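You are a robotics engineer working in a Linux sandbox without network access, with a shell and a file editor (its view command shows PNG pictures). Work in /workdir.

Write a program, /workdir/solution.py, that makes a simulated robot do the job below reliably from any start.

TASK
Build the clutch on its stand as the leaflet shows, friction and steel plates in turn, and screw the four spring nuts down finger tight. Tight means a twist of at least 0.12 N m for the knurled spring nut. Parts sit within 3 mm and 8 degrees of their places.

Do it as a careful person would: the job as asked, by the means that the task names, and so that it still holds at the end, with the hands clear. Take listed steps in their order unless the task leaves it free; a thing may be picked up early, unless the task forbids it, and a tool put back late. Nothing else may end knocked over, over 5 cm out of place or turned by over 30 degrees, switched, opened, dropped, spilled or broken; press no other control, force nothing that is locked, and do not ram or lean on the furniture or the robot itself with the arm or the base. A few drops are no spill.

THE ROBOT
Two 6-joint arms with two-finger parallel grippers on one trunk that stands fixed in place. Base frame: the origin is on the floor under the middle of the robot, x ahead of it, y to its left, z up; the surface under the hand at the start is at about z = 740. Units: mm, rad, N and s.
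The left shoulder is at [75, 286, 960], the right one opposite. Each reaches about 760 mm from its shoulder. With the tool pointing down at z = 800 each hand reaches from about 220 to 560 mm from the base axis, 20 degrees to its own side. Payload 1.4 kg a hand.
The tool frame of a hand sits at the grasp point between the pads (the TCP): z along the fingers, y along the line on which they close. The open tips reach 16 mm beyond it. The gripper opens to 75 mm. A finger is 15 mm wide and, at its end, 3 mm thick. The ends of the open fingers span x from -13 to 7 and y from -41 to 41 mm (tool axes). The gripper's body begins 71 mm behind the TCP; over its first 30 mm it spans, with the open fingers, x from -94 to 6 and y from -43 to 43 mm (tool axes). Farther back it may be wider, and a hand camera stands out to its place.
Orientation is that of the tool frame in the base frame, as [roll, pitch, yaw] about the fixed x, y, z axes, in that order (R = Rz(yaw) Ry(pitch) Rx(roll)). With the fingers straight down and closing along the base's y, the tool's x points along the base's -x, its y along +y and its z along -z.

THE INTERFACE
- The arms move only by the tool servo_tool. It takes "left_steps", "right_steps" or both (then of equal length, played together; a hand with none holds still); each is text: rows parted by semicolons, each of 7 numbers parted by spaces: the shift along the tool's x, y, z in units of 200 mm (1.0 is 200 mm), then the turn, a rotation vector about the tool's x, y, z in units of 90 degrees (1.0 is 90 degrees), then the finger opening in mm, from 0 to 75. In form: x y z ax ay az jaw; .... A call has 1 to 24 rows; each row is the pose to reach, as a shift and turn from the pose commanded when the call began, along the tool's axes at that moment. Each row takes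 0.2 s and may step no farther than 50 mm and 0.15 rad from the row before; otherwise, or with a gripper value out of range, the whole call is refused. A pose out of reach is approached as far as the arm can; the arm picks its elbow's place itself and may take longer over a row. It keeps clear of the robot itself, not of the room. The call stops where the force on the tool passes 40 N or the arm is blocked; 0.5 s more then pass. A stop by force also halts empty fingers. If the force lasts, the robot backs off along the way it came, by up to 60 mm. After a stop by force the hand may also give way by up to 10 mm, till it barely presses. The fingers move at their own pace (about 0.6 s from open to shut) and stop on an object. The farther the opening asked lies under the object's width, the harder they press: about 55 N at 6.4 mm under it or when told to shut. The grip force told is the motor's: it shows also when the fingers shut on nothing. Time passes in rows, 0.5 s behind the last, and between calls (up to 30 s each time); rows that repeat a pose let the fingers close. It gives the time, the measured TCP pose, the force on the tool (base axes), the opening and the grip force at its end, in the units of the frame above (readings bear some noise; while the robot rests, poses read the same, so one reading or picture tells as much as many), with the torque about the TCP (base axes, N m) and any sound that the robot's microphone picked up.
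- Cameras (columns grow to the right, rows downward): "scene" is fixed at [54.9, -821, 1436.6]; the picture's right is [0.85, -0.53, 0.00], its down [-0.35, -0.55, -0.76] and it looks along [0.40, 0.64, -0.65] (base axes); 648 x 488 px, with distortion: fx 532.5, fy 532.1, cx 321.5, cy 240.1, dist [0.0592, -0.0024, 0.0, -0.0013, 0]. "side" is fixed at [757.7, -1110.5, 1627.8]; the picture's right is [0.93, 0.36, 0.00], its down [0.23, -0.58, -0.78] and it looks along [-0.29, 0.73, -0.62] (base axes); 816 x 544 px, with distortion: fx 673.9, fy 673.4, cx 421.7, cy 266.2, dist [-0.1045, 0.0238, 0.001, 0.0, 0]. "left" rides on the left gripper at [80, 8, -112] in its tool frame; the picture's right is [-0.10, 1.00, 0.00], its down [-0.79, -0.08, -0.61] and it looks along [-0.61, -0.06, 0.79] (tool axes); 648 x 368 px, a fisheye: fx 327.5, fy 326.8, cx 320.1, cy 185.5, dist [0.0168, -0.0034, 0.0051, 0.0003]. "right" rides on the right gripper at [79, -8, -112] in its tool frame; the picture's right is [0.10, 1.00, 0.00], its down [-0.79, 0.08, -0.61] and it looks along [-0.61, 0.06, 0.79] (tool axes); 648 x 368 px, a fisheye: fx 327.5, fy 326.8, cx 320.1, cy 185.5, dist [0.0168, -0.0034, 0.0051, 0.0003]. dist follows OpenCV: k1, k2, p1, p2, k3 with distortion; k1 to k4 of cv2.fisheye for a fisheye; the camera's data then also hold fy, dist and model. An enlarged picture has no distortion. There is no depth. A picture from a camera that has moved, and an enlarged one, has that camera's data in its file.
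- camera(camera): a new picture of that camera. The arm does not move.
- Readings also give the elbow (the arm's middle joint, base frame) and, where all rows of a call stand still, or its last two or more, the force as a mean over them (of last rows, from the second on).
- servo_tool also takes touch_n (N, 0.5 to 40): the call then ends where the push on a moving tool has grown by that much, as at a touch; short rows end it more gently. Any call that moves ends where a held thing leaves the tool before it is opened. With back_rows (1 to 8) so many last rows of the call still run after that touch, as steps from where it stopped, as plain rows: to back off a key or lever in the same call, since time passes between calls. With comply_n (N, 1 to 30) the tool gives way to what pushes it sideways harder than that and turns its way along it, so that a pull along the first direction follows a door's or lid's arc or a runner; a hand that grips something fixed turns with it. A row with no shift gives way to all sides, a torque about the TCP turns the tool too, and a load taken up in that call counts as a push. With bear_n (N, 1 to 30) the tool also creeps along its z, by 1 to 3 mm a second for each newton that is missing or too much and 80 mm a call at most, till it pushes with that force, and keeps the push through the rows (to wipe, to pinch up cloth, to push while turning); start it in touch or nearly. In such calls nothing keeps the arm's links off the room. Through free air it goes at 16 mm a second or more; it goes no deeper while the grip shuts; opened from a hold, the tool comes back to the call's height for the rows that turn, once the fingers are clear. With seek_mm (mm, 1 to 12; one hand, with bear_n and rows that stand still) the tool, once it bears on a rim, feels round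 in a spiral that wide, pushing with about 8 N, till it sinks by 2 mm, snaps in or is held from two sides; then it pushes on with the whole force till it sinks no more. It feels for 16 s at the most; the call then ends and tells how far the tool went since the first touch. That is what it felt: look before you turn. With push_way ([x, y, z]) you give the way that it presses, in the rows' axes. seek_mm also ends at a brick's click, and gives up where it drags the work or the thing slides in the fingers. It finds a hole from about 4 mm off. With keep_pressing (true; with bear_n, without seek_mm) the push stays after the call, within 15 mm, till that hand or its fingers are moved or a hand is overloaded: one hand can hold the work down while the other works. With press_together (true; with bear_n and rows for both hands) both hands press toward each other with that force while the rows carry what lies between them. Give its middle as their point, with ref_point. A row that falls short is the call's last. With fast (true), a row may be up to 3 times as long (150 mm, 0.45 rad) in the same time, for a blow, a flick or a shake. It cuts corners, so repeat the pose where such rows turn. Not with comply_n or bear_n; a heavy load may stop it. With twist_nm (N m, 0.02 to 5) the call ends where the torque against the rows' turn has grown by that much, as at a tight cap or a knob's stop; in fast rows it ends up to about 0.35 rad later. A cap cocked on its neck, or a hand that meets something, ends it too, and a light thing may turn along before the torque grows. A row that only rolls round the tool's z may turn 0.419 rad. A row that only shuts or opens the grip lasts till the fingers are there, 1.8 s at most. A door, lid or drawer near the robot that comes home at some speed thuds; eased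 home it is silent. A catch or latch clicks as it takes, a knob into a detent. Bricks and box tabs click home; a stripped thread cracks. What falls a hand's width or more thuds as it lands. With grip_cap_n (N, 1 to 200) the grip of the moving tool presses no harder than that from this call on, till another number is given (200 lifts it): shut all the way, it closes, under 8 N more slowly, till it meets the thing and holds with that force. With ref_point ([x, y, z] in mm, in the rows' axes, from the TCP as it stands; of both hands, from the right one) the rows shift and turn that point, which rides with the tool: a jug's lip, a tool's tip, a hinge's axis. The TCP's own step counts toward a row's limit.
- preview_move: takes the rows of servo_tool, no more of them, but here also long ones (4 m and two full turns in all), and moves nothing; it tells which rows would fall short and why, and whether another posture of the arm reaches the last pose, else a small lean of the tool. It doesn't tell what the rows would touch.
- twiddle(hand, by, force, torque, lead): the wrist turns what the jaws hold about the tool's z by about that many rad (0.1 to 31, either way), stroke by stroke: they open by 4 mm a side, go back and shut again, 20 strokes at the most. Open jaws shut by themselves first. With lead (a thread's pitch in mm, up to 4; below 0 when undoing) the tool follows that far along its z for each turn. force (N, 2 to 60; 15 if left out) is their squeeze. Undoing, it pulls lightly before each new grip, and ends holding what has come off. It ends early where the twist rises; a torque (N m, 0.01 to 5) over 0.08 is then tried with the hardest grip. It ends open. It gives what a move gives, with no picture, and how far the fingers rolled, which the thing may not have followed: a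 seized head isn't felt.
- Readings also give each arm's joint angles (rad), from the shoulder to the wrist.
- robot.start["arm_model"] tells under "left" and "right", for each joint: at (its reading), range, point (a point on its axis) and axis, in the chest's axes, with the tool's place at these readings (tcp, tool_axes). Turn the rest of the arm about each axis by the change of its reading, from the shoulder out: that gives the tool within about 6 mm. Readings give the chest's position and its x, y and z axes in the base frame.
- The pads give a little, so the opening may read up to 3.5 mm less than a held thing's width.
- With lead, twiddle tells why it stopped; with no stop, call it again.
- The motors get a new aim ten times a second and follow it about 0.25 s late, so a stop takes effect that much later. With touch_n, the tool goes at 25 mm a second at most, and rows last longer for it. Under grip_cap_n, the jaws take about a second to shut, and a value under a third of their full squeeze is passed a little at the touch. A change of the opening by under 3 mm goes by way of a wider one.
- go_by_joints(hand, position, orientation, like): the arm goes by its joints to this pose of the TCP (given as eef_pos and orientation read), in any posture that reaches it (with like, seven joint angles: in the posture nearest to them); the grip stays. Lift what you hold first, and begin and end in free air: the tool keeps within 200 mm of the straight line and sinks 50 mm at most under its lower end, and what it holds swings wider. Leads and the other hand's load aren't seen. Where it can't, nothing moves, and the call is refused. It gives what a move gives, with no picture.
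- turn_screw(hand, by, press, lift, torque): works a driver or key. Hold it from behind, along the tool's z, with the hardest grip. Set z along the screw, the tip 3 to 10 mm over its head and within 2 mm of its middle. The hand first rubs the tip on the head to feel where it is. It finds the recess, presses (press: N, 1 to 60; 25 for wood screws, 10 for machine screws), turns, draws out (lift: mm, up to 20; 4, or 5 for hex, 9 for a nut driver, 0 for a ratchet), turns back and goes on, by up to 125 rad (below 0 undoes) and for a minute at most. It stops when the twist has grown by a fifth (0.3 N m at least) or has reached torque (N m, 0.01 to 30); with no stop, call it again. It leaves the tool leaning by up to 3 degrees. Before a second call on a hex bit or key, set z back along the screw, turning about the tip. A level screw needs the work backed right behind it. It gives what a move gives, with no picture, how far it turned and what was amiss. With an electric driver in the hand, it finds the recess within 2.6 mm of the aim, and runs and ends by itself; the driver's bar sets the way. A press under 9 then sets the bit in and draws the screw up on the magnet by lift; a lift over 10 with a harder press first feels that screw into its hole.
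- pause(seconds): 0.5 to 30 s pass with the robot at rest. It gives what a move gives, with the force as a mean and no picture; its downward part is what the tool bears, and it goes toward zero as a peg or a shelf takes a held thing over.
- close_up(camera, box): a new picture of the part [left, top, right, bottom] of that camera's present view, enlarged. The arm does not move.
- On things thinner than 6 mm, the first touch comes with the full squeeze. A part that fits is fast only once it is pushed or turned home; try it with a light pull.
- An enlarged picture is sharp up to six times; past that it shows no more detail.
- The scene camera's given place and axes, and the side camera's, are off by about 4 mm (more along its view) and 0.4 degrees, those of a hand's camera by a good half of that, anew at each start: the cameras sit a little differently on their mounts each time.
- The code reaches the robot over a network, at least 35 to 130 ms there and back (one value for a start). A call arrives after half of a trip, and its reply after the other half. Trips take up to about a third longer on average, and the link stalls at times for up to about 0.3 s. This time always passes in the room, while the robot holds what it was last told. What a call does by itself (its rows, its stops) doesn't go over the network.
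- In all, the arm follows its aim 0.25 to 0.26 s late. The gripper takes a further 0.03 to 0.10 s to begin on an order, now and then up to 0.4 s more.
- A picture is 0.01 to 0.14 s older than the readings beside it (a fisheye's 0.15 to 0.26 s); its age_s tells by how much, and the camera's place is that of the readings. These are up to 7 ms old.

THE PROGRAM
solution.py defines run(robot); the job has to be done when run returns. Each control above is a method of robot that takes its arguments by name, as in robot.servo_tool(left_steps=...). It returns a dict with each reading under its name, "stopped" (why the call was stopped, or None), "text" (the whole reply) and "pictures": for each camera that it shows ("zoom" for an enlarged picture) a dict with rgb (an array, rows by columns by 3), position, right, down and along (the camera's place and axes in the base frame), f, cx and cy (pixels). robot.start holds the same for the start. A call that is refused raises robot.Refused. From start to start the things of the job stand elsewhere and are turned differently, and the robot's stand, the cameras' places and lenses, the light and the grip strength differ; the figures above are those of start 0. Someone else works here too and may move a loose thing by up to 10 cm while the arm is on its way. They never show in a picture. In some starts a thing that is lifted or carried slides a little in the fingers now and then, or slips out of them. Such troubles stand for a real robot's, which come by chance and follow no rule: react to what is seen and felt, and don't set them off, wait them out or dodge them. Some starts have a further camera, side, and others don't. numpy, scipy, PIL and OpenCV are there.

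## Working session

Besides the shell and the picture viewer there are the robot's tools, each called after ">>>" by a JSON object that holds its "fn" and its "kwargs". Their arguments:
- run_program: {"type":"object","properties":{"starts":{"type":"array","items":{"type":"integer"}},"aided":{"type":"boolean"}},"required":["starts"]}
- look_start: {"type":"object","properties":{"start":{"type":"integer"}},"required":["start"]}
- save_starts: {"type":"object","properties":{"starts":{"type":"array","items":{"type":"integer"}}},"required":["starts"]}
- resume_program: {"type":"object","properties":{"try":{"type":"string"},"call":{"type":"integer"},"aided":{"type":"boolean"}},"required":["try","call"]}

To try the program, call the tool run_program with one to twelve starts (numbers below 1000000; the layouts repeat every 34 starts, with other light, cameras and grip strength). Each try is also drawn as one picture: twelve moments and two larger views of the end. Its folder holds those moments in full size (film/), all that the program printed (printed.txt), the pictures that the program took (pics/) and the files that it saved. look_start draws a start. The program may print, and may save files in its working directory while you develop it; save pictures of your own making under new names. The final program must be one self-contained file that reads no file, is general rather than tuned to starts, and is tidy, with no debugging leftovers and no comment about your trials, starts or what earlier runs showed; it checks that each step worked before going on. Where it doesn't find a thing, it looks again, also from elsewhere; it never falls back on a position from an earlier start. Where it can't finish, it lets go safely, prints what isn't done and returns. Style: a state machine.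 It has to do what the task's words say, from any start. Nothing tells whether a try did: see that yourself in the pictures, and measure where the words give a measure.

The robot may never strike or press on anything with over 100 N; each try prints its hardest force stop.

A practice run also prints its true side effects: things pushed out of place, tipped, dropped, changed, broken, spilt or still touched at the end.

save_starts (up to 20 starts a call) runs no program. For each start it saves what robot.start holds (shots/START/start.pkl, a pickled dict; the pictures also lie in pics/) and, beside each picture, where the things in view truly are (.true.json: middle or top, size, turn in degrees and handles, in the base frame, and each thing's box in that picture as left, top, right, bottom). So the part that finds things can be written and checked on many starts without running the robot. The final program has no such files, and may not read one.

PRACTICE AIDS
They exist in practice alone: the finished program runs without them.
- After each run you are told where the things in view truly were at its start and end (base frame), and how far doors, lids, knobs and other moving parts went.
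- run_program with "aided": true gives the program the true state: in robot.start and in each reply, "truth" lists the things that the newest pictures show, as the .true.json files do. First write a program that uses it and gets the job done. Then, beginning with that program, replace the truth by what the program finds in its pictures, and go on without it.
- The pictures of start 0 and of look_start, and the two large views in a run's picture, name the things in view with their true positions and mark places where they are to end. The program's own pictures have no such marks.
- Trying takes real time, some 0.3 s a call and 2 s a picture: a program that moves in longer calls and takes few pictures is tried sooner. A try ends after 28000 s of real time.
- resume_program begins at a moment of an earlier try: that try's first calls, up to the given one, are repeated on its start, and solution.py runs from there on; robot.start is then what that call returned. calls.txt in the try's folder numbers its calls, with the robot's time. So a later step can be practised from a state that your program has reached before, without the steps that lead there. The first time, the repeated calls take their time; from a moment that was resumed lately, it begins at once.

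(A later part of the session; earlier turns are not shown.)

>>> {"fn": "run_program", "kwargs": {"starts": [100,101,102,103,104,105,106,107,108,109,110,111]}}

```text
start 100: the program ran to its end; ended at 2064 s after 1044 calls; force stops 0; side effects: none; picture: runs/046_start100/film.png
truly, at the start (base frame, mm): bronze bush middle [537.0, -308.0, 759.0], turned -72.0 degrees; clutch basket middle [357.0, 5.0, 764.0], turned -90.0 degrees; thrust washer middle [313.0, -98.0, 758.0], turned -90.0 degrees; clutch hub middle [377.0, -437.0, 776.0], turned 174.0 degrees; friction plate middle [513.0, 5.0, 758.0], turned -90.0 degrees; steel plate middle [513.0, -570.0, 758.0], turned -90.0 degrees; friction plate middle [513.0, 150.0, 758.0], turned -90.0 degrees; steel plate middle [357.0, -570.0, 758.0], turned -90.0 degrees; friction plate middle [357.0, 150.0, 758.0], turned -90.0 degrees; pressure plate middle [535.0, -432.0, 759.0], turned 120.0 degrees; release bearing middle [250.0, -512.0, 744.0], turned 14.0 degrees; clutch spring middle [497.0, -323.0, 760.0], turned -40.0 degrees; clutch spring middle [247.0, -49.0, 747.0], turned 92.0 degrees; clutch spring middle [415.0, -179.0, 760.0], turned -42.0 degrees; clutch spring middle [321.0, -155.0, 760.0], turned 148.0 degrees; lifter pin middle [417.0, -250.0, 760.0], turned 171.0 degrees
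truly, at the end (base frame, mm): bronze bush middle [500.0, -210.0, 785.0], turned -58.0 degrees; clutch basket middle [501.0, -210.0, 790.0], turned -122.0 degrees; thrust washer middle [500.0, -209.0, 795.0], turned -150.0 degrees; clutch hub middle [500.0, -210.0, 812.0], turned -94.0 degrees; friction plate middle [501.0, -210.0, 795.0], turned -77.0 degrees; steel plate middle [500.0, -210.0, 797.0], turned -3.0 degrees; friction plate middle [501.0, -210.0, 799.0], turned -122.0 degrees; steel plate middle [501.0, -210.0, 792.0], turned -33.0 degrees; friction plate middle [500.0, -210.0, 790.0], turned 148.0 degrees; pressure plate middle [500.0, -210.0, 809.0], turned 177.0 degrees; release bearing middle [500.0, -210.0, 817.0], turned 72.0 degrees; clutch spring middle [483.0, -190.0, 818.0], turned -116.0 degrees; clutch spring middle [520.0, -193.0, 818.0], turned 143.0 degrees; clutch spring middle [517.0, -230.0, 818.0], turned -15.0 degrees; clutch spring middle [481.0, -228.0, 818.0], turned 136.0 degrees; lifter pin middle [500.0, -210.0, 820.0], turned -165.0 degrees
The clutch is built and its four nuts are tight.
END built 20 calls 1044 t 2064 wall 4797 cpu 318

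start 101: the program ran to its end; ended at 2044 s after 1003 calls; force stops 0; side effects: none; picture: runs/046_start101/film.png
truly, at the start (base frame, mm): bronze bush middle [195.0, 150.0, 749.0], turned -71.0 degrees; clutch basket middle [307.0, 55.0, 764.0], turned -90.0 degrees; thrust washer middle [263.0, -48.0, 758.0], turned -90.0 degrees; clutch hub middle [256.0, -366.0, 776.0], turned 89.0 degrees; friction plate middle [463.0, 55.0, 758.0], turned -90.0 degrees; steel plate middle [463.0, -520.0, 758.0], turned -90.0 degrees; friction plate middle [463.0, 200.0, 758.0], turned -90.0 degrees; steel plate middle [307.0, -520.0, 758.0], turned -90.0 degrees; friction plate middle [307.0, 200.0, 758.0], turned -90.0 degrees; pressure plate middle [463.0, -375.0, 759.0], turned -90.0 degrees; release bearing middle [297.0, -239.0, 754.0], turned -141.0 degrees; clutch spring middle [213.0, -86.0, 750.0], turned -102.0 degrees; clutch spring middle [277.0, -294.0, 760.0], turned -80.0 degrees; clutch spring middle [358.0, -174.0, 760.0], turned 24.0 degrees; clutch spring middle [236.0, -213.0, 760.0], turned -63.0 degrees; lifter pin middle [345.0, -398.0, 760.0], turned -66.0 degrees
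truly, at the end (base frame, mm): bronze bush middle [451.0, -159.0, 785.0], turned 27.0 degrees; clutch basket middle [450.0, -160.0, 790.0], turned -138.0 degrees; thrust washer middle [450.0, -159.0, 795.0], turned -164.0 degrees; clutch hub middle [450.0, -160.0, 812.0], turned 176.0 degrees; friction plate middle [450.0, -160.0, 790.0], turned -93.0 degrees; steel plate middle [450.0, -160.0, 797.0], turned -3.0 degrees; friction plate middle [451.0, -160.0, 799.0], turned 87.0 degrees; steel plate middle [450.0, -160.0, 792.0], turned -63.0 degrees; friction plate middle [450.0, -160.0, 795.0], turned 177.0 degrees; pressure plate middle [451.0, -159.0, 809.0], turned -94.0 degrees; release bearing middle [451.0, -159.0, 817.0], turned -145.0 degrees; clutch spring middle [467.0, -180.0, 818.0], turned 63.0 degrees; clutch spring middle [470.0, -142.0, 818.0], turned -93.0 degrees; clutch spring middle [433.0, -140.0, 818.0], turned -153.0 degrees; clutch spring middle [430.0, -177.0, 818.0], turned 17.0 degrees; lifter pin middle [450.0, -159.0, 820.0], turned -20.0 degrees
The clutch is built and its four nuts are tight.
END built 20 calls 1003 t 2044 wall 4812 cpu 316

start 102: the program ran to its end; ended at 1902 s after 982 calls; force stops 0; side effects: none; picture: runs/046_start102/film.png
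truly, at the start (base frame, mm): bronze bush middle [540.0, -20.0, 759.0], turned -179.0 degrees; clutch basket middle [357.0, 105.0, 764.0], turned -90.0 degrees; thrust washer middle [313.0, 2.0, 758.0], turned -90.0 degrees; clutch hub middle [295.0, -331.0, 776.0], turned 158.0 degrees; friction plate middle [513.0, 105.0, 758.0], turned -90.0 degrees; steel plate middle [513.0, -470.0, 758.0], turned -90.0 degrees; friction plate middle [513.0, 250.0, 758.0], turned -90.0 degrees; steel plate middle [357.0, -470.0, 758.0], turned -90.0 degrees; friction plate middle [357.0, 250.0, 758.0], turned -90.0 degrees; pressure plate middle [542.0, -334.0, 759.0], turned 31.0 degrees; release bearing middle [247.0, -58.0, 744.0], turned 67.0 degrees; clutch spring middle [240.0, 56.0, 750.0], turned -15.0 degrees; clutch spring middle [434.0, -346.0, 760.0], turned -107.0 degrees; clutch spring middle [416.0, -311.0, 760.0], turned -122.0 degrees; clutch spring middle [437.0, -245.0, 760.0], turned 157.0 degrees; lifter pin middle [418.0, -388.0, 760.0], turned 16.0 degrees
truly, at the end (base frame, mm): bronze bush middle [500.0, -110.0, 785.0], turned 158.0 degrees; clutch basket middle [500.0, -110.0, 790.0], turned -106.0 degrees; thrust washer middle [500.0, -110.0, 795.0], turned -62.0 degrees; clutch hub middle [500.0, -110.0, 812.0], turned 176.0 degrees; friction plate middle [500.0, -110.0, 795.0], turned -105.0 degrees; steel plate middle [501.0, -110.0, 797.0], turned -3.0 degrees; friction plate middle [500.0, -110.0, 799.0], turned 165.0 degrees; steel plate middle [500.0, -110.0, 792.0], turned -2.0 degrees; friction plate middle [500.0, -110.0, 790.0], turned 165.0 degrees; pressure plate middle [500.0, -111.0, 809.0], turned -4.0 degrees; release bearing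 middle [499.0, -111.0, 817.0], turned 16.0 degrees; clutch spring middle [519.0, -93.0, 818.0], turned -148.0 degrees; clutch spring middle [518.0, -130.0, 818.0], turned -67.0 degrees; clutch spring middle [482.0, -90.0, 818.0], turned -97.0 degrees; clutch spring middle [480.0, -128.0, 818.0], turned -180.0 degrees; lifter pin middle [499.0, -110.0, 820.0], turned 60.0 degrees
The clutch is built and its four nuts are tight.
END built 20 calls 982 t 1902 wall 4301 cpu 268

start 103: the program ran to its end; ended at 921 s after 371 calls; force stops 3, the hardest at 42 N; side effects: none; picture: runs/046_start103/film.png
truly, at the start (base frame, mm): bronze bush middle [554.0, 44.0, 759.0], turned 83.0 degrees; clutch basket middle [457.0, 155.0, 764.0], turned -90.0 degrees; thrust washer middle [413.0, 52.0, 758.0], turned -90.0 degrees; clutch hub middle [457.0, -275.0, 776.0], turned -90.0 degrees; friction plate middle [613.0, 155.0, 758.0], turned -90.0 degrees; steel plate middle [613.0, -420.0, 758.0], turned -90.0 degrees; friction plate middle [613.0, 300.0, 758.0], turned -90.0 degrees; steel plate middle [457.0, -420.0, 758.0], turned -90.0 degrees; friction plate middle [457.0, 300.0, 758.0], turned -90.0 degrees; pressure plate middle [636.0, -263.0, 759.0], turned -108.0 degrees; release bearing middle [645.0, -156.0, 754.0], turned -35.0 degrees; clutch spring middle [355.0, -68.0, 750.0], turned -109.0 degrees; clutch spring middle [378.0, -239.0, 760.0], turned 59.0 degrees; clutch spring middle [338.0, -133.0, 750.0], turned 119.0 degrees; clutch spring middle [501.0, -89.0, 760.0], turned -80.0 degrees; lifter pin middle [512.0, -125.0, 760.0], turned 57.0 degrees
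truly, at the end (base frame, mm): bronze bush middle [558.0, -168.0, 785.0], turned 54.0 degrees; clutch basket middle [558.0, -169.0, 790.0], turned -118.0 degrees; thrust washer middle [417.0, 52.0, 758.0], turned -90.0 degrees; clutch hub middle [462.0, -275.0, 776.0], turned -90.0 degrees; friction plate middle [617.0, 155.0, 758.0], turned -90.0 degrees; steel plate middle [619.0, -419.0, 758.0], turned -90.0 degrees; friction plate middle [616.0, 300.0, 758.0], turned -90.0 degrees; steel plate middle [463.0, -420.0, 758.0], turned -90.0 degrees; friction plate middle [460.0, 300.0, 758.0], turned -90.0 degrees; pressure plate middle [646.0, -264.0, 759.0], turned -109.0 degrees; release bearing middle [650.0, -155.0, 754.0], turned -35.0 degrees; clutch spring middle [355.0, -68.0, 750.0], turned -109.0 degrees; clutch spring middle [383.0, -239.0, 760.0], turned 59.0 degrees; clutch spring middle [338.0, -133.0, 750.0], turned 119.0 degrees; clutch spring middle [482.0, -102.0, 760.0], turned -147.0 degrees; lifter pin middle [475.0, -151.0, 760.0], turned -136.0 degrees
Not fitted: basket, thrust washer, hub, friction plate, steel plate, friction plate, steel plate, friction plate, pressure plate, release bearing, spring, spring, spring, spring, spring nut, spring nut, spring nut, spring nut, lifter pin.
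END built 1 calls 371 t 921 wall 1832 cpu 431

start 104: the program ran to its end; ended at 1913 s after 964 calls; force stops 0; side effects: none; picture: runs/046_start104/film.png
truly, at the start (base frame, mm): bronze bush middle [363.0, -153.0, 759.0], turned 131.0 degrees; clutch basket middle [357.0, 155.0, 764.0], turned -90.0 degrees; thrust washer middle [313.0, 52.0, 758.0], turned -90.0 degrees; clutch hub middle [326.0, -247.0, 776.0], turned -178.0 degrees; friction plate middle [513.0, 155.0, 758.0], turned -90.0 degrees; steel plate middle [513.0, -420.0, 758.0], turned -90.0 degrees; friction plate middle [513.0, 300.0, 758.0], turned -90.0 degrees; steel plate middle [357.0, -420.0, 758.0], turned -90.0 degrees; friction plate middle [357.0, 300.0, 758.0], turned -90.0 degrees; pressure plate middle [532.0, -271.0, 759.0], turned -164.0 degrees; release bearing middle [252.0, -160.0, 744.0], turned 169.0 degrees; clutch spring middle [413.0, -52.0, 760.0], turned -32.0 degrees; clutch spring middle [367.0, -92.0, 760.0], turned 92.0 degrees; clutch spring middle [296.0, -110.0, 760.0], turned 22.0 degrees; clutch spring middle [604.0, -366.0, 750.0], turned -169.0 degrees; lifter pin middle [646.0, -78.0, 748.0], turned 93.0 degrees
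truly, at the end (base frame, mm): bronze bush middle [501.0, -60.0, 785.0], turned 126.0 degrees; clutch basket middle [501.0, -60.0, 790.0], turned -124.0 degrees; thrust washer middle [500.0, -59.0, 795.0], turned -143.0 degrees; clutch hub middle [501.0, -60.0, 812.0], turned 176.0 degrees; friction plate middle [501.0, -60.0, 790.0], turned -79.0 degrees; steel plate middle [501.0, -60.0, 797.0], turned -94.0 degrees; friction plate middle [502.0, -60.0, 799.0], turned -169.0 degrees; steel plate middle [501.0, -60.0, 792.0], turned -5.0 degrees; friction plate middle [502.0, -60.0, 795.0], turned -124.0 degrees; pressure plate middle [501.0, -60.0, 809.0], turned 176.0 degrees; release bearing middle [502.0, -60.0, 817.0], turned 50.0 degrees; clutch spring middle [484.0, -40.0, 818.0], turned -64.0 degrees; clutch spring middle [481.0, -77.0, 818.0], turned 38.0 degrees; clutch spring middle [519.0, -80.0, 818.0], turned -24.0 degrees; clutch spring middle [520.0, -43.0, 818.0], turned -151.0 degrees; lifter pin middle [502.0, -60.0, 820.0], turned 84.0 degrees
The clutch is built and its four nuts are tight.
END built 20 calls 964 t 1913 wall 4480 cpu 218

start 105: the program ran to its end; ended at 1976 s after 1006 calls; force stops 0; side effects: none; picture: runs/046_start105/film.png
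truly, at the start (base frame, mm): bronze bush middle [396.0, -143.0, 759.0], turned 9.0 degrees; clutch basket middle [357.0, 55.0, 764.0], turned -90.0 degrees; thrust washer middle [313.0, -48.0, 758.0], turned -90.0 degrees; clutch hub middle [341.0, -394.0, 776.0], turned -80.0 degrees; friction plate middle [513.0, 55.0, 758.0], turned -90.0 degrees; steel plate middle [513.0, -520.0, 758.0], turned -90.0 degrees; friction plate middle [513.0, 200.0, 758.0], turned -90.0 degrees; steel plate middle [357.0, -520.0, 758.0], turned -90.0 degrees; friction plate middle [357.0, 200.0, 758.0], turned -90.0 degrees; pressure plate middle [490.0, -288.0, 759.0], turned 175.0 degrees; release bearing middle [271.0, -508.0, 752.0], turned 163.0 degrees; clutch spring middle [254.0, -1.0, 750.0], turned 63.0 degrees; clutch spring middle [253.0, 31.0, 750.0], turned -68.0 degrees; clutch spring middle [253.0, 71.0, 750.0], turned 13.0 degrees; clutch spring middle [577.0, -334.0, 760.0], turned 8.0 degrees; lifter pin middle [382.0, -277.0, 760.0], turned 70.0 degrees
truly, at the end (base frame, mm): bronze bush middle [500.0, -160.0, 785.0], turned 18.0 degrees; clutch basket middle [500.0, -160.0, 790.0], turned -95.0 degrees; thrust washer middle [500.0, -160.0, 795.0], turned -66.0 degrees; clutch hub middle [500.0, -160.0, 812.0], turned -4.0 degrees; friction plate middle [500.0, -160.0, 790.0], turned -95.0 degrees; steel plate middle [500.0, -160.0, 797.0], turned -4.0 degrees; friction plate middle [500.0, -160.0, 799.0], turned 175.0 degrees; steel plate middle [500.0, -159.0, 792.0], turned -4.0 degrees; friction plate middle [500.0, -160.0, 795.0], turned -95.0 degrees; pressure plate middle [500.0, -160.0, 809.0], turned 176.0 degrees; release bearing middle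 [499.0, -160.0, 817.0], turned -145.0 degrees; clutch spring middle [480.0, -177.0, 818.0], turned -72.0 degrees; clutch spring middle [517.0, -180.0, 818.0], turned 48.0 degrees; clutch spring middle [520.0, -142.0, 818.0], turned 133.0 degrees; clutch spring middle [483.0, -139.0, 818.0], turned 15.0 degrees; lifter pin middle [500.0, -160.0, 820.0], turned 111.0 degrees
The clutch is built and its four nuts are tight.
END built 20 calls 1006 t 1976 wall 4356 cpu 273

start 106: the program ran to its end; ended at 2059 s after 1068 calls; force stops 0; side effects: none; picture: runs/046_start106/film.png
truly, at the start (base frame, mm): bronze bush middle [264.0, -219.0, 754.0], turned 95.0 degrees; clutch basket middle [357.0, 105.0, 764.0], turned -90.0 degrees; thrust washer middle [313.0, 2.0, 758.0], turned -90.0 degrees; clutch hub middle [291.0, -327.0, 776.0], turned 145.0 degrees; friction plate middle [513.0, 105.0, 758.0], turned -90.0 degrees; steel plate middle [513.0, -470.0, 758.0], turned -90.0 degrees; friction plate middle [513.0, 250.0, 758.0], turned -90.0 degrees; steel plate middle [357.0, -470.0, 758.0], turned -90.0 degrees; friction plate middle [357.0, 250.0, 758.0], turned -90.0 degrees; pressure plate middle [494.0, -297.0, 759.0], turned 87.0 degrees; release bearing middle [471.0, -18.0, 754.0], turned -131.0 degrees; clutch spring middle [260.0, 151.0, 750.0], turned 94.0 degrees; clutch spring middle [390.0, -124.0, 760.0], turned 8.0 degrees; clutch spring middle [245.0, 24.0, 750.0], turned -149.0 degrees; clutch spring middle [289.0, -155.0, 760.0], turned -64.0 degrees; lifter pin middle [555.0, -213.0, 760.0], turned 16.0 degrees
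truly, at the end (base frame, mm): bronze bush middle [501.0, -110.0, 785.0], turned 81.0 degrees; clutch basket middle [501.0, -110.0, 790.0], turned -123.0 degrees; thrust washer middle [500.0, -110.0, 795.0], turned -148.0 degrees; clutch hub middle [500.0, -110.0, 812.0], turned 176.0 degrees; friction plate middle [501.0, -110.0, 795.0], turned -123.0 degrees; steel plate middle [501.0, -110.0, 797.0], turned -2.0 degrees; friction plate middle [501.0, -110.0, 799.0], turned 147.0 degrees; steel plate middle [500.0, -110.0, 792.0], turned -3.0 degrees; friction plate middle [501.0, -110.0, 790.0], turned 147.0 degrees; pressure plate middle [500.0, -110.0, 809.0], turned 87.0 degrees; release bearing middle [500.0, -111.0, 817.0], turned -92.0 degrees; clutch spring middle [517.0, -130.0, 818.0], turned 50.0 degrees; clutch spring middle [481.0, -128.0, 818.0], turned 2.0 degrees; clutch spring middle [520.0, -93.0, 818.0], turned -145.0 degrees; clutch spring middle [483.0, -91.0, 818.0], turned -98.0 degrees; lifter pin middle [500.0, -111.0, 820.0], turned 42.0 degrees
The clutch is built and its four nuts are tight.
END built 20 calls 1068 t 2059 wall 4483 cpu 296

start 107: the program ran to its end; ended at 1908 s after 955 calls; force stops 0; side effects: none; picture: runs/046_start107/film.png
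truly, at the start (base frame, mm): bronze bush middle [387.0, -57.0, 759.0], turned 54.0 degrees; clutch basket middle [307.0, 55.0, 764.0], turned -90.0 degrees; thrust washer middle [263.0, -48.0, 758.0], turned -90.0 degrees; clutch hub middle [307.0, -375.0, 776.0], turned -90.0 degrees; friction plate middle [463.0, 55.0, 758.0], turned -90.0 degrees; steel plate middle [463.0, -520.0, 758.0], turned -90.0 degrees; friction plate middle [463.0, 200.0, 758.0], turned -90.0 degrees; steel plate middle [307.0, -520.0, 758.0], turned -90.0 degrees; friction plate middle [307.0, 200.0, 758.0], turned -90.0 degrees; pressure plate middle [466.0, -395.0, 759.0], turned 171.0 degrees; release bearing middle [222.0, -427.0, 752.0], turned 118.0 degrees; clutch spring middle [210.0, 57.0, 750.0], turned -101.0 degrees; clutch spring middle [206.0, -336.0, 747.0], turned 91.0 degrees; clutch spring middle [531.0, -75.0, 760.0], turned 51.0 degrees; clutch spring middle [489.0, -252.0, 760.0], turned 117.0 degrees; lifter pin middle [404.0, -287.0, 760.0], turned -121.0 degrees
truly, at the end (base frame, mm): bronze bush middle [450.0, -159.0, 785.0], turned 47.0 degrees; clutch basket middle [450.0, -159.0, 790.0], turned -94.0 degrees; thrust washer middle [450.0, -160.0, 795.0], turned -63.0 degrees; clutch hub middle [450.0, -160.0, 812.0], turned -4.0 degrees; friction plate middle [450.0, -159.0, 795.0], turned 176.0 degrees; steel plate middle [450.0, -159.0, 797.0], turned -3.0 degrees; friction plate middle [450.0, -160.0, 799.0], turned 176.0 degrees; steel plate middle [450.0, -160.0, 792.0], turned -4.0 degrees; friction plate middle [450.0, -159.0, 790.0], turned 175.0 degrees; pressure plate middle [450.0, -160.0, 809.0], turned 177.0 degrees; release bearing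 middle [450.0, -160.0, 817.0], turned 175.0 degrees; clutch spring middle [430.0, -178.0, 818.0], turned -70.0 degrees; clutch spring middle [467.0, -180.0, 818.0], turned 9.0 degrees; clutch spring middle [470.0, -143.0, 818.0], turned -59.0 degrees; clutch spring middle [433.0, -139.0, 818.0], turned 138.0 degrees; lifter pin middle [450.0, -160.0, 820.0], turned -78.0 degrees
The clutch is built and its four nuts are tight.
END built 20 calls 955 t 1908 wall 4403 cpu 263

start 108: the program ran to its end; ended at 2131 s after 1147 calls; force stops 0; side effects: none; picture: runs/046_start108/film.png
truly, at the start (base frame, mm): bronze bush middle [293.0, 63.0, 749.0], turned -130.0 degrees; clutch basket middle [424.0, 118.0, 764.0], turned 174.0 degrees; thrust washer middle [363.0, 2.0, 758.0], turned -90.0 degrees; clutch hub middle [397.0, -323.0, 776.0], turned 149.0 degrees; friction plate middle [563.0, 105.0, 758.0], turned -90.0 degrees; steel plate middle [563.0, -470.0, 758.0], turned -90.0 degrees; friction plate middle [563.0, 250.0, 758.0], turned -90.0 degrees; steel plate middle [407.0, -470.0, 758.0], turned -90.0 degrees; friction plate middle [407.0, 250.0, 758.0], turned -90.0 degrees; pressure plate middle [563.0, -325.0, 759.0], turned -90.0 degrees; release bearing middle [294.0, -331.0, 744.0], turned -169.0 degrees; clutch spring middle [315.0, 179.0, 750.0], turned -76.0 degrees; clutch spring middle [298.0, -219.0, 750.0], turned -69.0 degrees; clutch spring middle [644.0, -178.0, 760.0], turned 64.0 degrees; clutch spring middle [577.0, -243.0, 760.0], turned -94.0 degrees; lifter pin middle [603.0, -9.0, 760.0], turned -97.0 degrees
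truly, at the end (base frame, mm): bronze bush middle [550.0, -109.0, 785.0], turned -113.0 degrees; clutch basket middle [550.0, -110.0, 790.0], turned 160.0 degrees; thrust washer middle [551.0, -110.0, 795.0], turned -70.0 degrees; clutch hub middle [551.0, -110.0, 812.0], turned 176.0 degrees; friction plate middle [551.0, -110.0, 795.0], turned -64.0 degrees; steel plate middle [552.0, -109.0, 797.0], turned 26.0 degrees; friction plate middle [551.0, -110.0, 799.0], turned 161.0 degrees; steel plate middle [551.0, -110.0, 792.0], turned -4.0 degrees; friction plate middle [550.0, -110.0, 790.0], turned 161.0 degrees; pressure plate middle [551.0, -110.0, 809.0], turned -94.0 degrees; release bearing middle [551.0, -110.0, 817.0], turned -68.0 degrees; clutch spring middle [568.0, -130.0, 818.0], turned -113.0 degrees; clutch spring middle [531.0, -128.0, 818.0], turned -166.0 degrees; clutch spring middle [570.0, -93.0, 818.0], turned 33.0 degrees; clutch spring middle [534.0, -90.0, 818.0], turned -74.0 degrees; lifter pin middle [551.0, -111.0, 820.0], turned -92.0 degrees
The clutch is built and its four nuts are tight.
END built 20 calls 1147 t 2131 wall 4808 cpu 274

start 109: the program ran to its end; ended at 2015 s after 975 calls; force stops 0; side effects: none; picture: runs/046_start109/film.png
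truly, at the start (base frame, mm): bronze bush middle [352.0, 23.0, 749.0], turned 13.0 degrees; clutch basket middle [457.0, 55.0, 764.0], turned -90.0 degrees; thrust washer middle [413.0, -48.0, 758.0], turned -90.0 degrees; clutch hub middle [457.0, -375.0, 776.0], turned -90.0 degrees; friction plate middle [613.0, 55.0, 758.0], turned -90.0 degrees; steel plate middle [613.0, -520.0, 758.0], turned -90.0 degrees; friction plate middle [613.0, 200.0, 758.0], turned -90.0 degrees; steel plate middle [457.0, -520.0, 758.0], turned -90.0 degrees; friction plate middle [457.0, 200.0, 758.0], turned -90.0 degrees; pressure plate middle [613.0, -375.0, 759.0], turned -90.0 degrees; release bearing middle [517.0, -294.0, 754.0], turned 17.0 degrees; clutch spring middle [641.0, -52.0, 760.0], turned -85.0 degrees; clutch spring middle [353.0, -75.0, 747.0], turned -91.0 degrees; clutch spring middle [339.0, -59.0, 750.0], turned -54.0 degrees; clutch spring middle [359.0, -226.0, 750.0], turned -142.0 degrees; lifter pin middle [686.0, -340.0, 760.0], turned -110.0 degrees
truly, at the end (base frame, mm): bronze bush middle [601.0, -159.0, 785.0], turned -2.0 degrees; clutch basket middle [602.0, -159.0, 790.0], turned -124.0 degrees; thrust washer middle [601.0, -160.0, 795.0], turned -105.0 degrees; clutch hub middle [601.0, -160.0, 812.0], turned -4.0 degrees; friction plate middle [602.0, -159.0, 795.0], turned -79.0 degrees; steel plate middle [601.0, -160.0, 797.0], turned -5.0 degrees; friction plate middle [602.0, -160.0, 799.0], turned -124.0 degrees; steel plate middle [602.0, -160.0, 792.0], turned -5.0 degrees; friction plate middle [602.0, -159.0, 790.0], turned -169.0 degrees; pressure plate middle [601.0, -160.0, 809.0], turned -95.0 degrees; release bearing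 middle [601.0, -160.0, 817.0], turned 17.0 degrees; clutch spring middle [620.0, -142.0, 818.0], turned -88.0 degrees; clutch spring middle [618.0, -179.0, 818.0], turned 89.0 degrees; clutch spring middle [584.0, -139.0, 818.0], turned -148.0 degrees; clutch spring middle [582.0, -177.0, 818.0], turned -143.0 degrees; lifter pin middle [602.0, -160.0, 820.0], turned -74.0 degrees
The clutch is built and its four nuts are tight.
END built 20 calls 975 t 2015 wall 4547 cpu 272

start 110: the program ran to its end; ended at 2079 s after 1045 calls; force stops 0; side effects: none; picture: runs/046_start110/film.png
truly, at the start (base frame, mm): bronze bush middle [564.0, 123.0, 752.0], turned -88.0 degrees; clutch basket middle [330.0, 55.0, 764.0], turned -94.0 degrees; thrust washer middle [263.0, -48.0, 758.0], turned -90.0 degrees; clutch hub middle [290.0, -338.0, 776.0], turned -84.0 degrees; friction plate middle [463.0, 55.0, 758.0], turned -90.0 degrees; steel plate middle [463.0, -520.0, 758.0], turned -90.0 degrees; friction plate middle [463.0, 200.0, 758.0], turned -90.0 degrees; steel plate middle [307.0, -520.0, 758.0], turned -90.0 degrees; friction plate middle [307.0, 200.0, 758.0], turned -90.0 degrees; pressure plate middle [243.0, -151.0, 759.0], turned -89.0 degrees; release bearing middle [321.0, -251.0, 754.0], turned 84.0 degrees; clutch spring middle [323.0, -201.0, 760.0], turned 39.0 degrees; clutch spring middle [207.0, -283.0, 750.0], turned -18.0 degrees; clutch spring middle [380.0, -246.0, 760.0], turned -26.0 degrees; clutch spring middle [446.0, -297.0, 760.0], turned -150.0 degrees; lifter pin middle [492.0, -371.0, 760.0], turned 75.0 degrees
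truly, at the end (base frame, mm): bronze bush middle [450.0, -160.0, 785.0], turned -168.0 degrees; clutch basket middle [450.0, -160.0, 790.0], turned -108.0 degrees; thrust washer middle [450.0, -160.0, 795.0], turned -68.0 degrees; clutch hub middle [450.0, -160.0, 812.0], turned -4.0 degrees; friction plate middle [450.0, -160.0, 795.0], turned 162.0 degrees; steel plate middle [450.0, -160.0, 797.0], turned 27.0 degrees; friction plate middle [450.0, -160.0, 799.0], turned 162.0 degrees; steel plate middle [450.0, -160.0, 792.0], turned -3.0 degrees; friction plate middle [450.0, -160.0, 790.0], turned 162.0 degrees; pressure plate middle [449.0, -160.0, 809.0], turned 176.0 degrees; release bearing middle [450.0, -160.0, 817.0], turned 93.0 degrees; clutch spring middle [430.0, -177.0, 818.0], turned -35.0 degrees; clutch spring middle [467.0, -180.0, 818.0], turned -58.0 degrees; clutch spring middle [470.0, -143.0, 818.0], turned -33.0 degrees; clutch spring middle [432.0, -140.0, 818.0], turned 118.0 degrees; lifter pin middle [450.0, -160.0, 820.0], turned 130.0 degrees
The clutch is built and its four nuts are tight.
END built 20 calls 1045 t 2080 wall 4506 cpu 359

start 111: the program ran to its end; ended at 1994 s after 1004 calls; force stops 0; side effects: none; picture: runs/046_start111/film.png
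truly, at the start (base frame, mm): bronze bush middle [311.0, -290.0, 749.0], turned 179.0 degrees; clutch basket middle [407.0, 5.0, 764.0], turned -90.0 degrees; thrust washer middle [363.0, -98.0, 758.0], turned -90.0 degrees; clutch hub middle [407.0, -425.0, 776.0], turned -90.0 degrees; friction plate middle [563.0, 5.0, 758.0], turned -90.0 degrees; steel plate middle [563.0, -570.0, 758.0], turned -90.0 degrees; friction plate middle [563.0, 150.0, 758.0], turned -90.0 degrees; steel plate middle [407.0, -570.0, 758.0], turned -90.0 degrees; friction plate middle [407.0, 150.0, 758.0], turned -90.0 degrees; pressure plate middle [596.0, -447.0, 759.0], turned 174.0 degrees; release bearing middle [451.0, -217.0, 754.0], turned -122.0 degrees; clutch spring middle [298.0, -257.0, 747.0], turned -90.0 degrees; clutch spring middle [327.0, 99.0, 760.0], turned 3.0 degrees; clutch spring middle [443.0, -106.0, 760.0], turned -28.0 degrees; clutch spring middle [362.0, -299.0, 760.0], turned -118.0 degrees; lifter pin middle [585.0, -105.0, 760.0], turned -30.0 degrees
truly, at the end (base frame, mm): bronze bush middle [550.0, -210.0, 785.0], turned 85.0 degrees; clutch basket middle [550.0, -210.0, 790.0], turned -124.0 degrees; thrust washer middle [550.0, -210.0, 795.0], turned -99.0 degrees; clutch hub middle [550.0, -210.0, 812.0], turned -5.0 degrees; friction plate middle [550.0, -210.0, 795.0], turned -79.0 degrees; steel plate middle [550.0, -209.0, 797.0], turned -4.0 degrees; friction plate middle [550.0, -210.0, 799.0], turned -79.0 degrees; steel plate middle [550.0, -210.0, 792.0], turned -5.0 degrees; friction plate middle [550.0, -210.0, 790.0], turned 146.0 degrees; pressure plate middle [550.0, -210.0, 809.0], turned 176.0 degrees; release bearing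 middle [550.0, -211.0, 817.0], turned -138.0 degrees; clutch spring middle [571.0, -193.0, 818.0], turned -167.0 degrees; clutch spring middle [533.0, -190.0, 818.0], turned -50.0 degrees; clutch spring middle [530.0, -227.0, 818.0], turned -19.0 degrees; clutch spring middle [567.0, -230.0, 818.0], turned 152.0 degrees; lifter pin middle [550.0, -211.0, 820.0], turned -17.0 degrees
The clutch is built and its four nuts are tight.
END built 20 calls 1004 t 1994 wall 4381 cpu 300
```

```bash
cd /workdir; ./st 046_start1{00,01,02,03,04,05,06,07,08,09,10,11} | sed 's/\[[0-9]*\] #20 The clutch.*//' ; ./lg 046_start103 40 200 170
```

```text
== 046_start100
[227] #5 Fit: stopped in row 8 (right hand): the held thing left the tool; the comma; [234] #5 Pick: the fingers missed the steel plate; [342] #8 Fit: stopped in row 8 (right hand): the held thing left the tool; the comma; [375] #8 stage; [510] #12 Pick: stopped in row 1 (right hand): the held thing left the tool; the comm; [528] #12 Pick: the spring is not where it was; [611] #14 stage; [633] #14 stage; 
== 046_start101
[49] #0 Pick: the fingers do not get down beside the bush; [61] #0 Look: stopped in row 8 (right hand): the arm was blocked (arm near the robo; [65] #0 Pick: the arm can't get there; [269] #5 Fit: stopped in row 8 (right hand): the held thing left the tool; the comma; [361] #8 Pick: stopped in row 5 (left hand): the held thing left the tool; the comma; [606] #14 Fit: a pose is out of reach; [611] #14 stage; 
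== 046_start102
[92] #1 SLID; [548] #15 Pick: the fingers do not get down beside the spring nut; [652] #16 stage; [838] #18 stage; [859] #18 stage; 
== 046_start103
[93] #1 Fit: the clutch is not to be seen; [106] #1 stage; [128] #1 SLID; [128] #1 SLID; [128] #1 SLID; [128] #1 Fit: the clutch is not to be seen; [160] #1 stage; [160] #1 Stage: stopped in row 5 (right hand): the force on the tool passed its limi; [165] #1 stage; [165] #1 Stage: stopped in row 4 (right hand): the force on the tool passed its limi; [170] #1 stage; [170] #1 Stage: stopped in row 5 (right hand): the force on the tool passed its limi; [176] #1 stage; [231] #1 Choose: no basket is seen within reach; [272] #1 Choose: no basket is seen within reach; [314] #1 Choose: no basket is seen within reach; [370] #1 Choose: no basket is seen within reach; [370] #1 Not fitted: basket, thrust washer, hub, friction plate, steel plate, fricti; [370] #1 END built 1 calls 371 t 921 wall 1832 cpu 431
== 046_start104
[47] #0 Pick: the bush is not where it was; [116] #1 stage; [419] #10 Pick: the fingers do not get down beside the release bearing; [941] #19 SLID; 
== 046_start105
[205] #4 Fit: stopped in row 8 (right hand): the held thing left the tool; the comma; [333] #6 stage; [478] #10 stage; 
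== 046_start106
[60] #0 stage; [104] #1 Pick: the basket is not where it was; [674] #16 stage; [805] #17 stage; [826] #17 stage; [1032] #19 SLID; 
== 046_start107
[368] #10 stage; [481] #13 Fit: a pose is out of reach; [486] #13 stage; [541] #14 stage; [562] #14 stage; 
== 046_start108
[341] #7 Pick: stopped in row 2 (right hand): the held thing left the tool; the comm; [426] #9 Pick: the pressure plate is not where it was; [1118] #19 SLID; 
== 046_start109
[304] #8 stage; [517] #14 stage; [956] #19 SLID; 
== 046_start110
[58] #0 stage; [307] #7 Pick: stopped in row 2 (right hand): the held thing left the tool; the comm; [731] #17 Pick: the fingers do not get down beside the spring nut; [743] #17 Pick: the fingers do not get down beside the spring nut; [756] #17 Pick: the fingers do not get down beside the spring nut; [794] #17 Check: the spring nut is not seated; [815] #17 stage; [836] #17 stage; [923] #18 Choose: no spring nut is seen within reach; [927] #18 Pick: the fingers do not get down beside the spring nut; 
== 046_start111
[334] #9 Fit: stopped in row 8 (right hand): the held thing left the tool; the comma; [519] #14 stage; [541] #14 stage; [778] #17 stage; [961] #19 Pick: the lifter pin is not where it was; 
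 L42 look<advance m=0.46 n=329 [-1.7 2.7 3.3 0.6 0.3 0.1]
 L42 found spring_nut[-85. 78. -11.] t0 y-176 m0.67; bush[-45. 104. -7.] t0 y-5 m0.68
[42] t77 w129 #0 PICK right bush[-45. 104. -7.] t0 y-5 m0.68 r27 yaw 30 tilt 38 w24
 L45 seen bush[-45. 104. -9.] t0 y-5 m0.60 [0.1 0.1 -1.3]
 L48 seen bush[-47. 104. -7.] t0 y-5 m0.59 [-1.8 -0.3 0.7]
 sink left -2.7 [-1.9 -1.8 0.7]
 L55 hold [0.8 -1.3 0.1 -0.5 -0.1 -0. ] tilt 0.8 open 22.9 sq 50
[55] t100 w159 #0 FIT
 L58 hold [-0. -0. -0. 0.2 -0. 0. ] tilt 0.5 open 22.9 sq 50
 L59 see_site<fit m=0.46 n=283 [-1.3 1.6 0.2 0.3 -0.1 -0.1] held [-1.5 -1.8 54.4]
 L61 line_up<enter m=0.45 n=256 [0.5 -1.3 0.8 -0.1 0.1 -0.1] held [1.1 1.6 42.2]
 L63 line_up<enter m=0.46 n=258 [-0.4 1.2 -0.1 -0. -0. 0. ] held [0.7 -0.7 41.6]
 L65 line_up<enter m=0.46 n=255 [-0.7 0.2 -0.1 -0.1 0. 0. ] held [1.5 0.6 41.9]
 lined up [0. 0. 39.] [1.5 0.6 2.9 0.3 -0.3 0.1]
 sink left 0.6 [-0.4 -0.8 0.9]
 lower left [0.2 0. -1.3] [0.7 0.8 -0.1]
 L73 enter<fit m=0.45 n=218 [-0.1 -0.2 -0.6 0. -0. 0.1] held [0.4 -0. 11. ]
 let go at [0.4 -0. 11. ] tilt 0 [-0.3 -0.7 0.5]
[75] t124 w210 #0 CHECK
 L77 see_site<check m=0.07 n=589 [5.4 9.3 3.5 0.4 0.1 0. ]
 L77 see_site<check m=0.38 n=615 [16.1 9.7 21.6 1.5 -2.7 0.4]
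 L77 placed m=0.44 n=252 [0.3 0.1 0.1 0.3 -0.9 -0. ]
[77] t126 w224 #1 LOOK right basket[-144. 215. -1.] t0 y0 m0.46 r27 yaw 45 tilt 45 w32
 L79 look<advance m=0.31 n=730 [-7.1 1. -4.8 0.2 0.7 -0.2]
 L79 found basket[-156. 205. 4.] t0 y-1 m0.35
[79] t132 w241 #1 PICK right basket[-156. 205. 4.] t0 y-1 m0.35 r27 yaw 45 tilt 38 w32
 L82 part m=0.35 n=830 [-0. 3.5 4.6]
 L85 part m=0.30 n=1083 [-0.8 -0.5 -0. ]
 L87 part m=0.30 n=1046 [-0.9 1. 0.1]
 sink left 0.1 [-0.1 0.5 -0.4]
 L93 hold [-0.6 -0.5 -0.7 0.2 -0. -0.1] tilt 4.6 open 31.4 sq 53
[93] t157 w272 #1 FIT
 L96 hold [0. 0. -0. 0.1 0. -0.1] tilt 0.3 open 31.4 sq 53
 L97 see_site<fit m=0.15 n=549 [-4.2 -9.6 -3.6 0.8 -1.1 -0. ] held [-64.4 96.7 65.8]
 L97 see_site<fit m=0.23 n=548 [-3.6 -10.9 -8.1 -0.1 -0.4 -1.7] held [-64.4 96.7 65.8]
 L97 see_site<fit m=0.15 n=549 [-4.2 -9.6 -3.6 0.8 -1.1 -0. ] held [-59.4 107. 68.9]
 L104 line_up<enter m=0.12 n=87 [-0.6 2.6 -0.3 0.1 0.1 -0. ] held [7.3 4.1 46.1]
 L104 line_up<enter m=0.21 n=137 [-11.5 2.5 1.1 0.7 0.1 -0.3] held [7.3 4.1 46.1]
 L104 line_up<enter m=0.12 n=87 [-0.6 2.6 -0.3 0.1 0.1 -0. ] held [7.3 4.1 46.1]
Fit: the clutch is not to be seen
[104] t176 w309 #1 RECOVER
[106] t180 w315 #1 STAGE
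 let go at [-55.2 -135.4 -7.5] tilt 1 [-0.9 0. -3.1]
[115] t198 w347 #1 LOOK right basket[-55. -136. -2.] t0 y-33 m0.35 r27 yaw 15 tilt 38 w32
 L117 look<advance m=0.15 n=258 [-13.3 -13. 1.5 0.1 -0.2 -0.6]
 L117 found basket[-56. -134. 1.] t0 y13 m0.36; lifter_pin[-109. -77. -6.] t0 y-3 m0.69
[117] t200 w358 #1 PICK right basket[-56. -134. 1.] t0 y13 m0.36 r27 yaw 15 tilt 38 w32
 L120 part m=0.33 n=930 [0.1 -0.3 1.6]
 L122 part m=0.32 n=1058 [-0.3 0.3 -0.1]
 sink left -2.1 [-0.7 0.6 1.5]
 L128 hold [-0.2 -0.1 -0.7 0.1 -0.2 -0. ] tilt 4.0 open 31.4 sq 53
[128] t220 w384 #1 FIT
 L131 hold [0. 0. -0. -0. 0. -0.] tilt 0.4 open 31.4 sq 52
 L132 see_site<fit m=0.17 n=548 [-4. -8.7 -3.1 0.9 -0.3 -0. ] held [-38.4 108.6 57.6]
 L132 see_site<fit m=0.22 n=561 [-2.7 -13.5 -3.1 -0.1 0.4 -2. ] held [-38.4 108.6 57.6]
 L132 see_site<fit m=0.17 n=548 [-4. -8.7 -3.1 0.9 -0.3 -0. ] held [-34.3 117.8 59.2]
 L139 line_up<enter m=0.23 n=73 [0.1 -0.2 2.7 0.2 0.1 -0.1] held [8.3 4.6 42.3]
 L141 line_up<enter m=0.25 n=75 [-2.1 -0.3 -0.2 0.1 0.1 -0.1] held [10.5 4.6 41.8]
 SLID
 L142 hold [-1.7 -0.5 0. -1.9 6.5 -0.7] tilt 4.1 open 31.3 sq 52
 L148 line_up<enter m=0.27 n=86 [-2. 0.4 -0. -0. 0.1 -0.1] held [1.1 -0.6 40.3]
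 SLID
 L149 hold [-2.2 0.1 0.3 -4.8 15.1 -0.7] tilt 15.4 open 31.3 sq 52
 L151 line_up<enter m=0.21 n=432 [-2.6 -1.2 -0.5 0.3 0.3 -0. ] held [6. 2.3 43. ]
 SLID
 L152 hold [3.2 5.1 3.4 -0.6 1.7 -0.1] tilt 0.2 open 31.1 sq 51
 L158 line_up<enter m=0.11 n=324 [-0.1 -3.1 -2.6 0. 0.1 -0. ] held [-6.9 2.3 18.7]
 L158 line_up<enter m=0.20 n=222 [-6. -3.2 8.6 -0.1 1. -0.7] held [-6.9 2.3 18.7]
 L158 line_up<enter m=0.11 n=324 [-0.1 -3.1 -2.6 0. 0.1 -0. ] held [-6.9 2.3 18.7]
Fit: the clutch is not to be seen
[158] t272 w507 #1 RECOVER
[160] t276 w518 #1 STAGE
 [163] stopped: stopped in row 5 (right hand): the force on the tool passed its limit at 42 N (the readings are from after the stop); the commanded pose is now the measur
Stage: stopped in row 5 (right hand): the force on the tool passed its limit at 42 N (the readings are from after the stop); the commanded pose is now the measured one
[163] t283 w536 #1 RECOVER
[165] t287 w543 #1 STAGE
 [168] stopped: stopped in row 4 (right hand): the force on the tool passed its limit at 40 N (the readings are from after the stop); the commanded pose is now the measur
Stage: stopped in row 4 (right hand): the force on the tool passed its limit at 40 N (the readings are from after the stop); the commanded pose is now the measured one
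[168] t292 w554 #1 RECOVER
[170] t295 w560 #1 STAGE
 [174] stopped: stopped in row 5 (right hand): the force on the tool passed its limit at 40 N (the readings are from after the stop); the commanded pose is now the measur
Stage: stopped in row 5 (right hand): the force on the tool passed its limit at 40 N (the readings are from after the stop); the commanded pose is now the measured one
[174] t303 w580 #1 RECOVER
[176] t306 w586 #1 STAGE
 let go at [-53.5 -134.2 43.5] tilt 43 [0.6 0.5 -0.5]
[184] t322 w621 #1 LOOK right basket[-44. -132. -2.] t0 y9 m0.36 r27 yaw -15 tilt 38 w32
 L186 look<advance m=0.10 n=143 [-8.4 -2.9 -2.3 0.2 0.3 -0. ]
 L186 found lifter_pin[-145. -101. -7.] t0 y-0 m0.43
[186] t325 w642 #1 SURVEY
```

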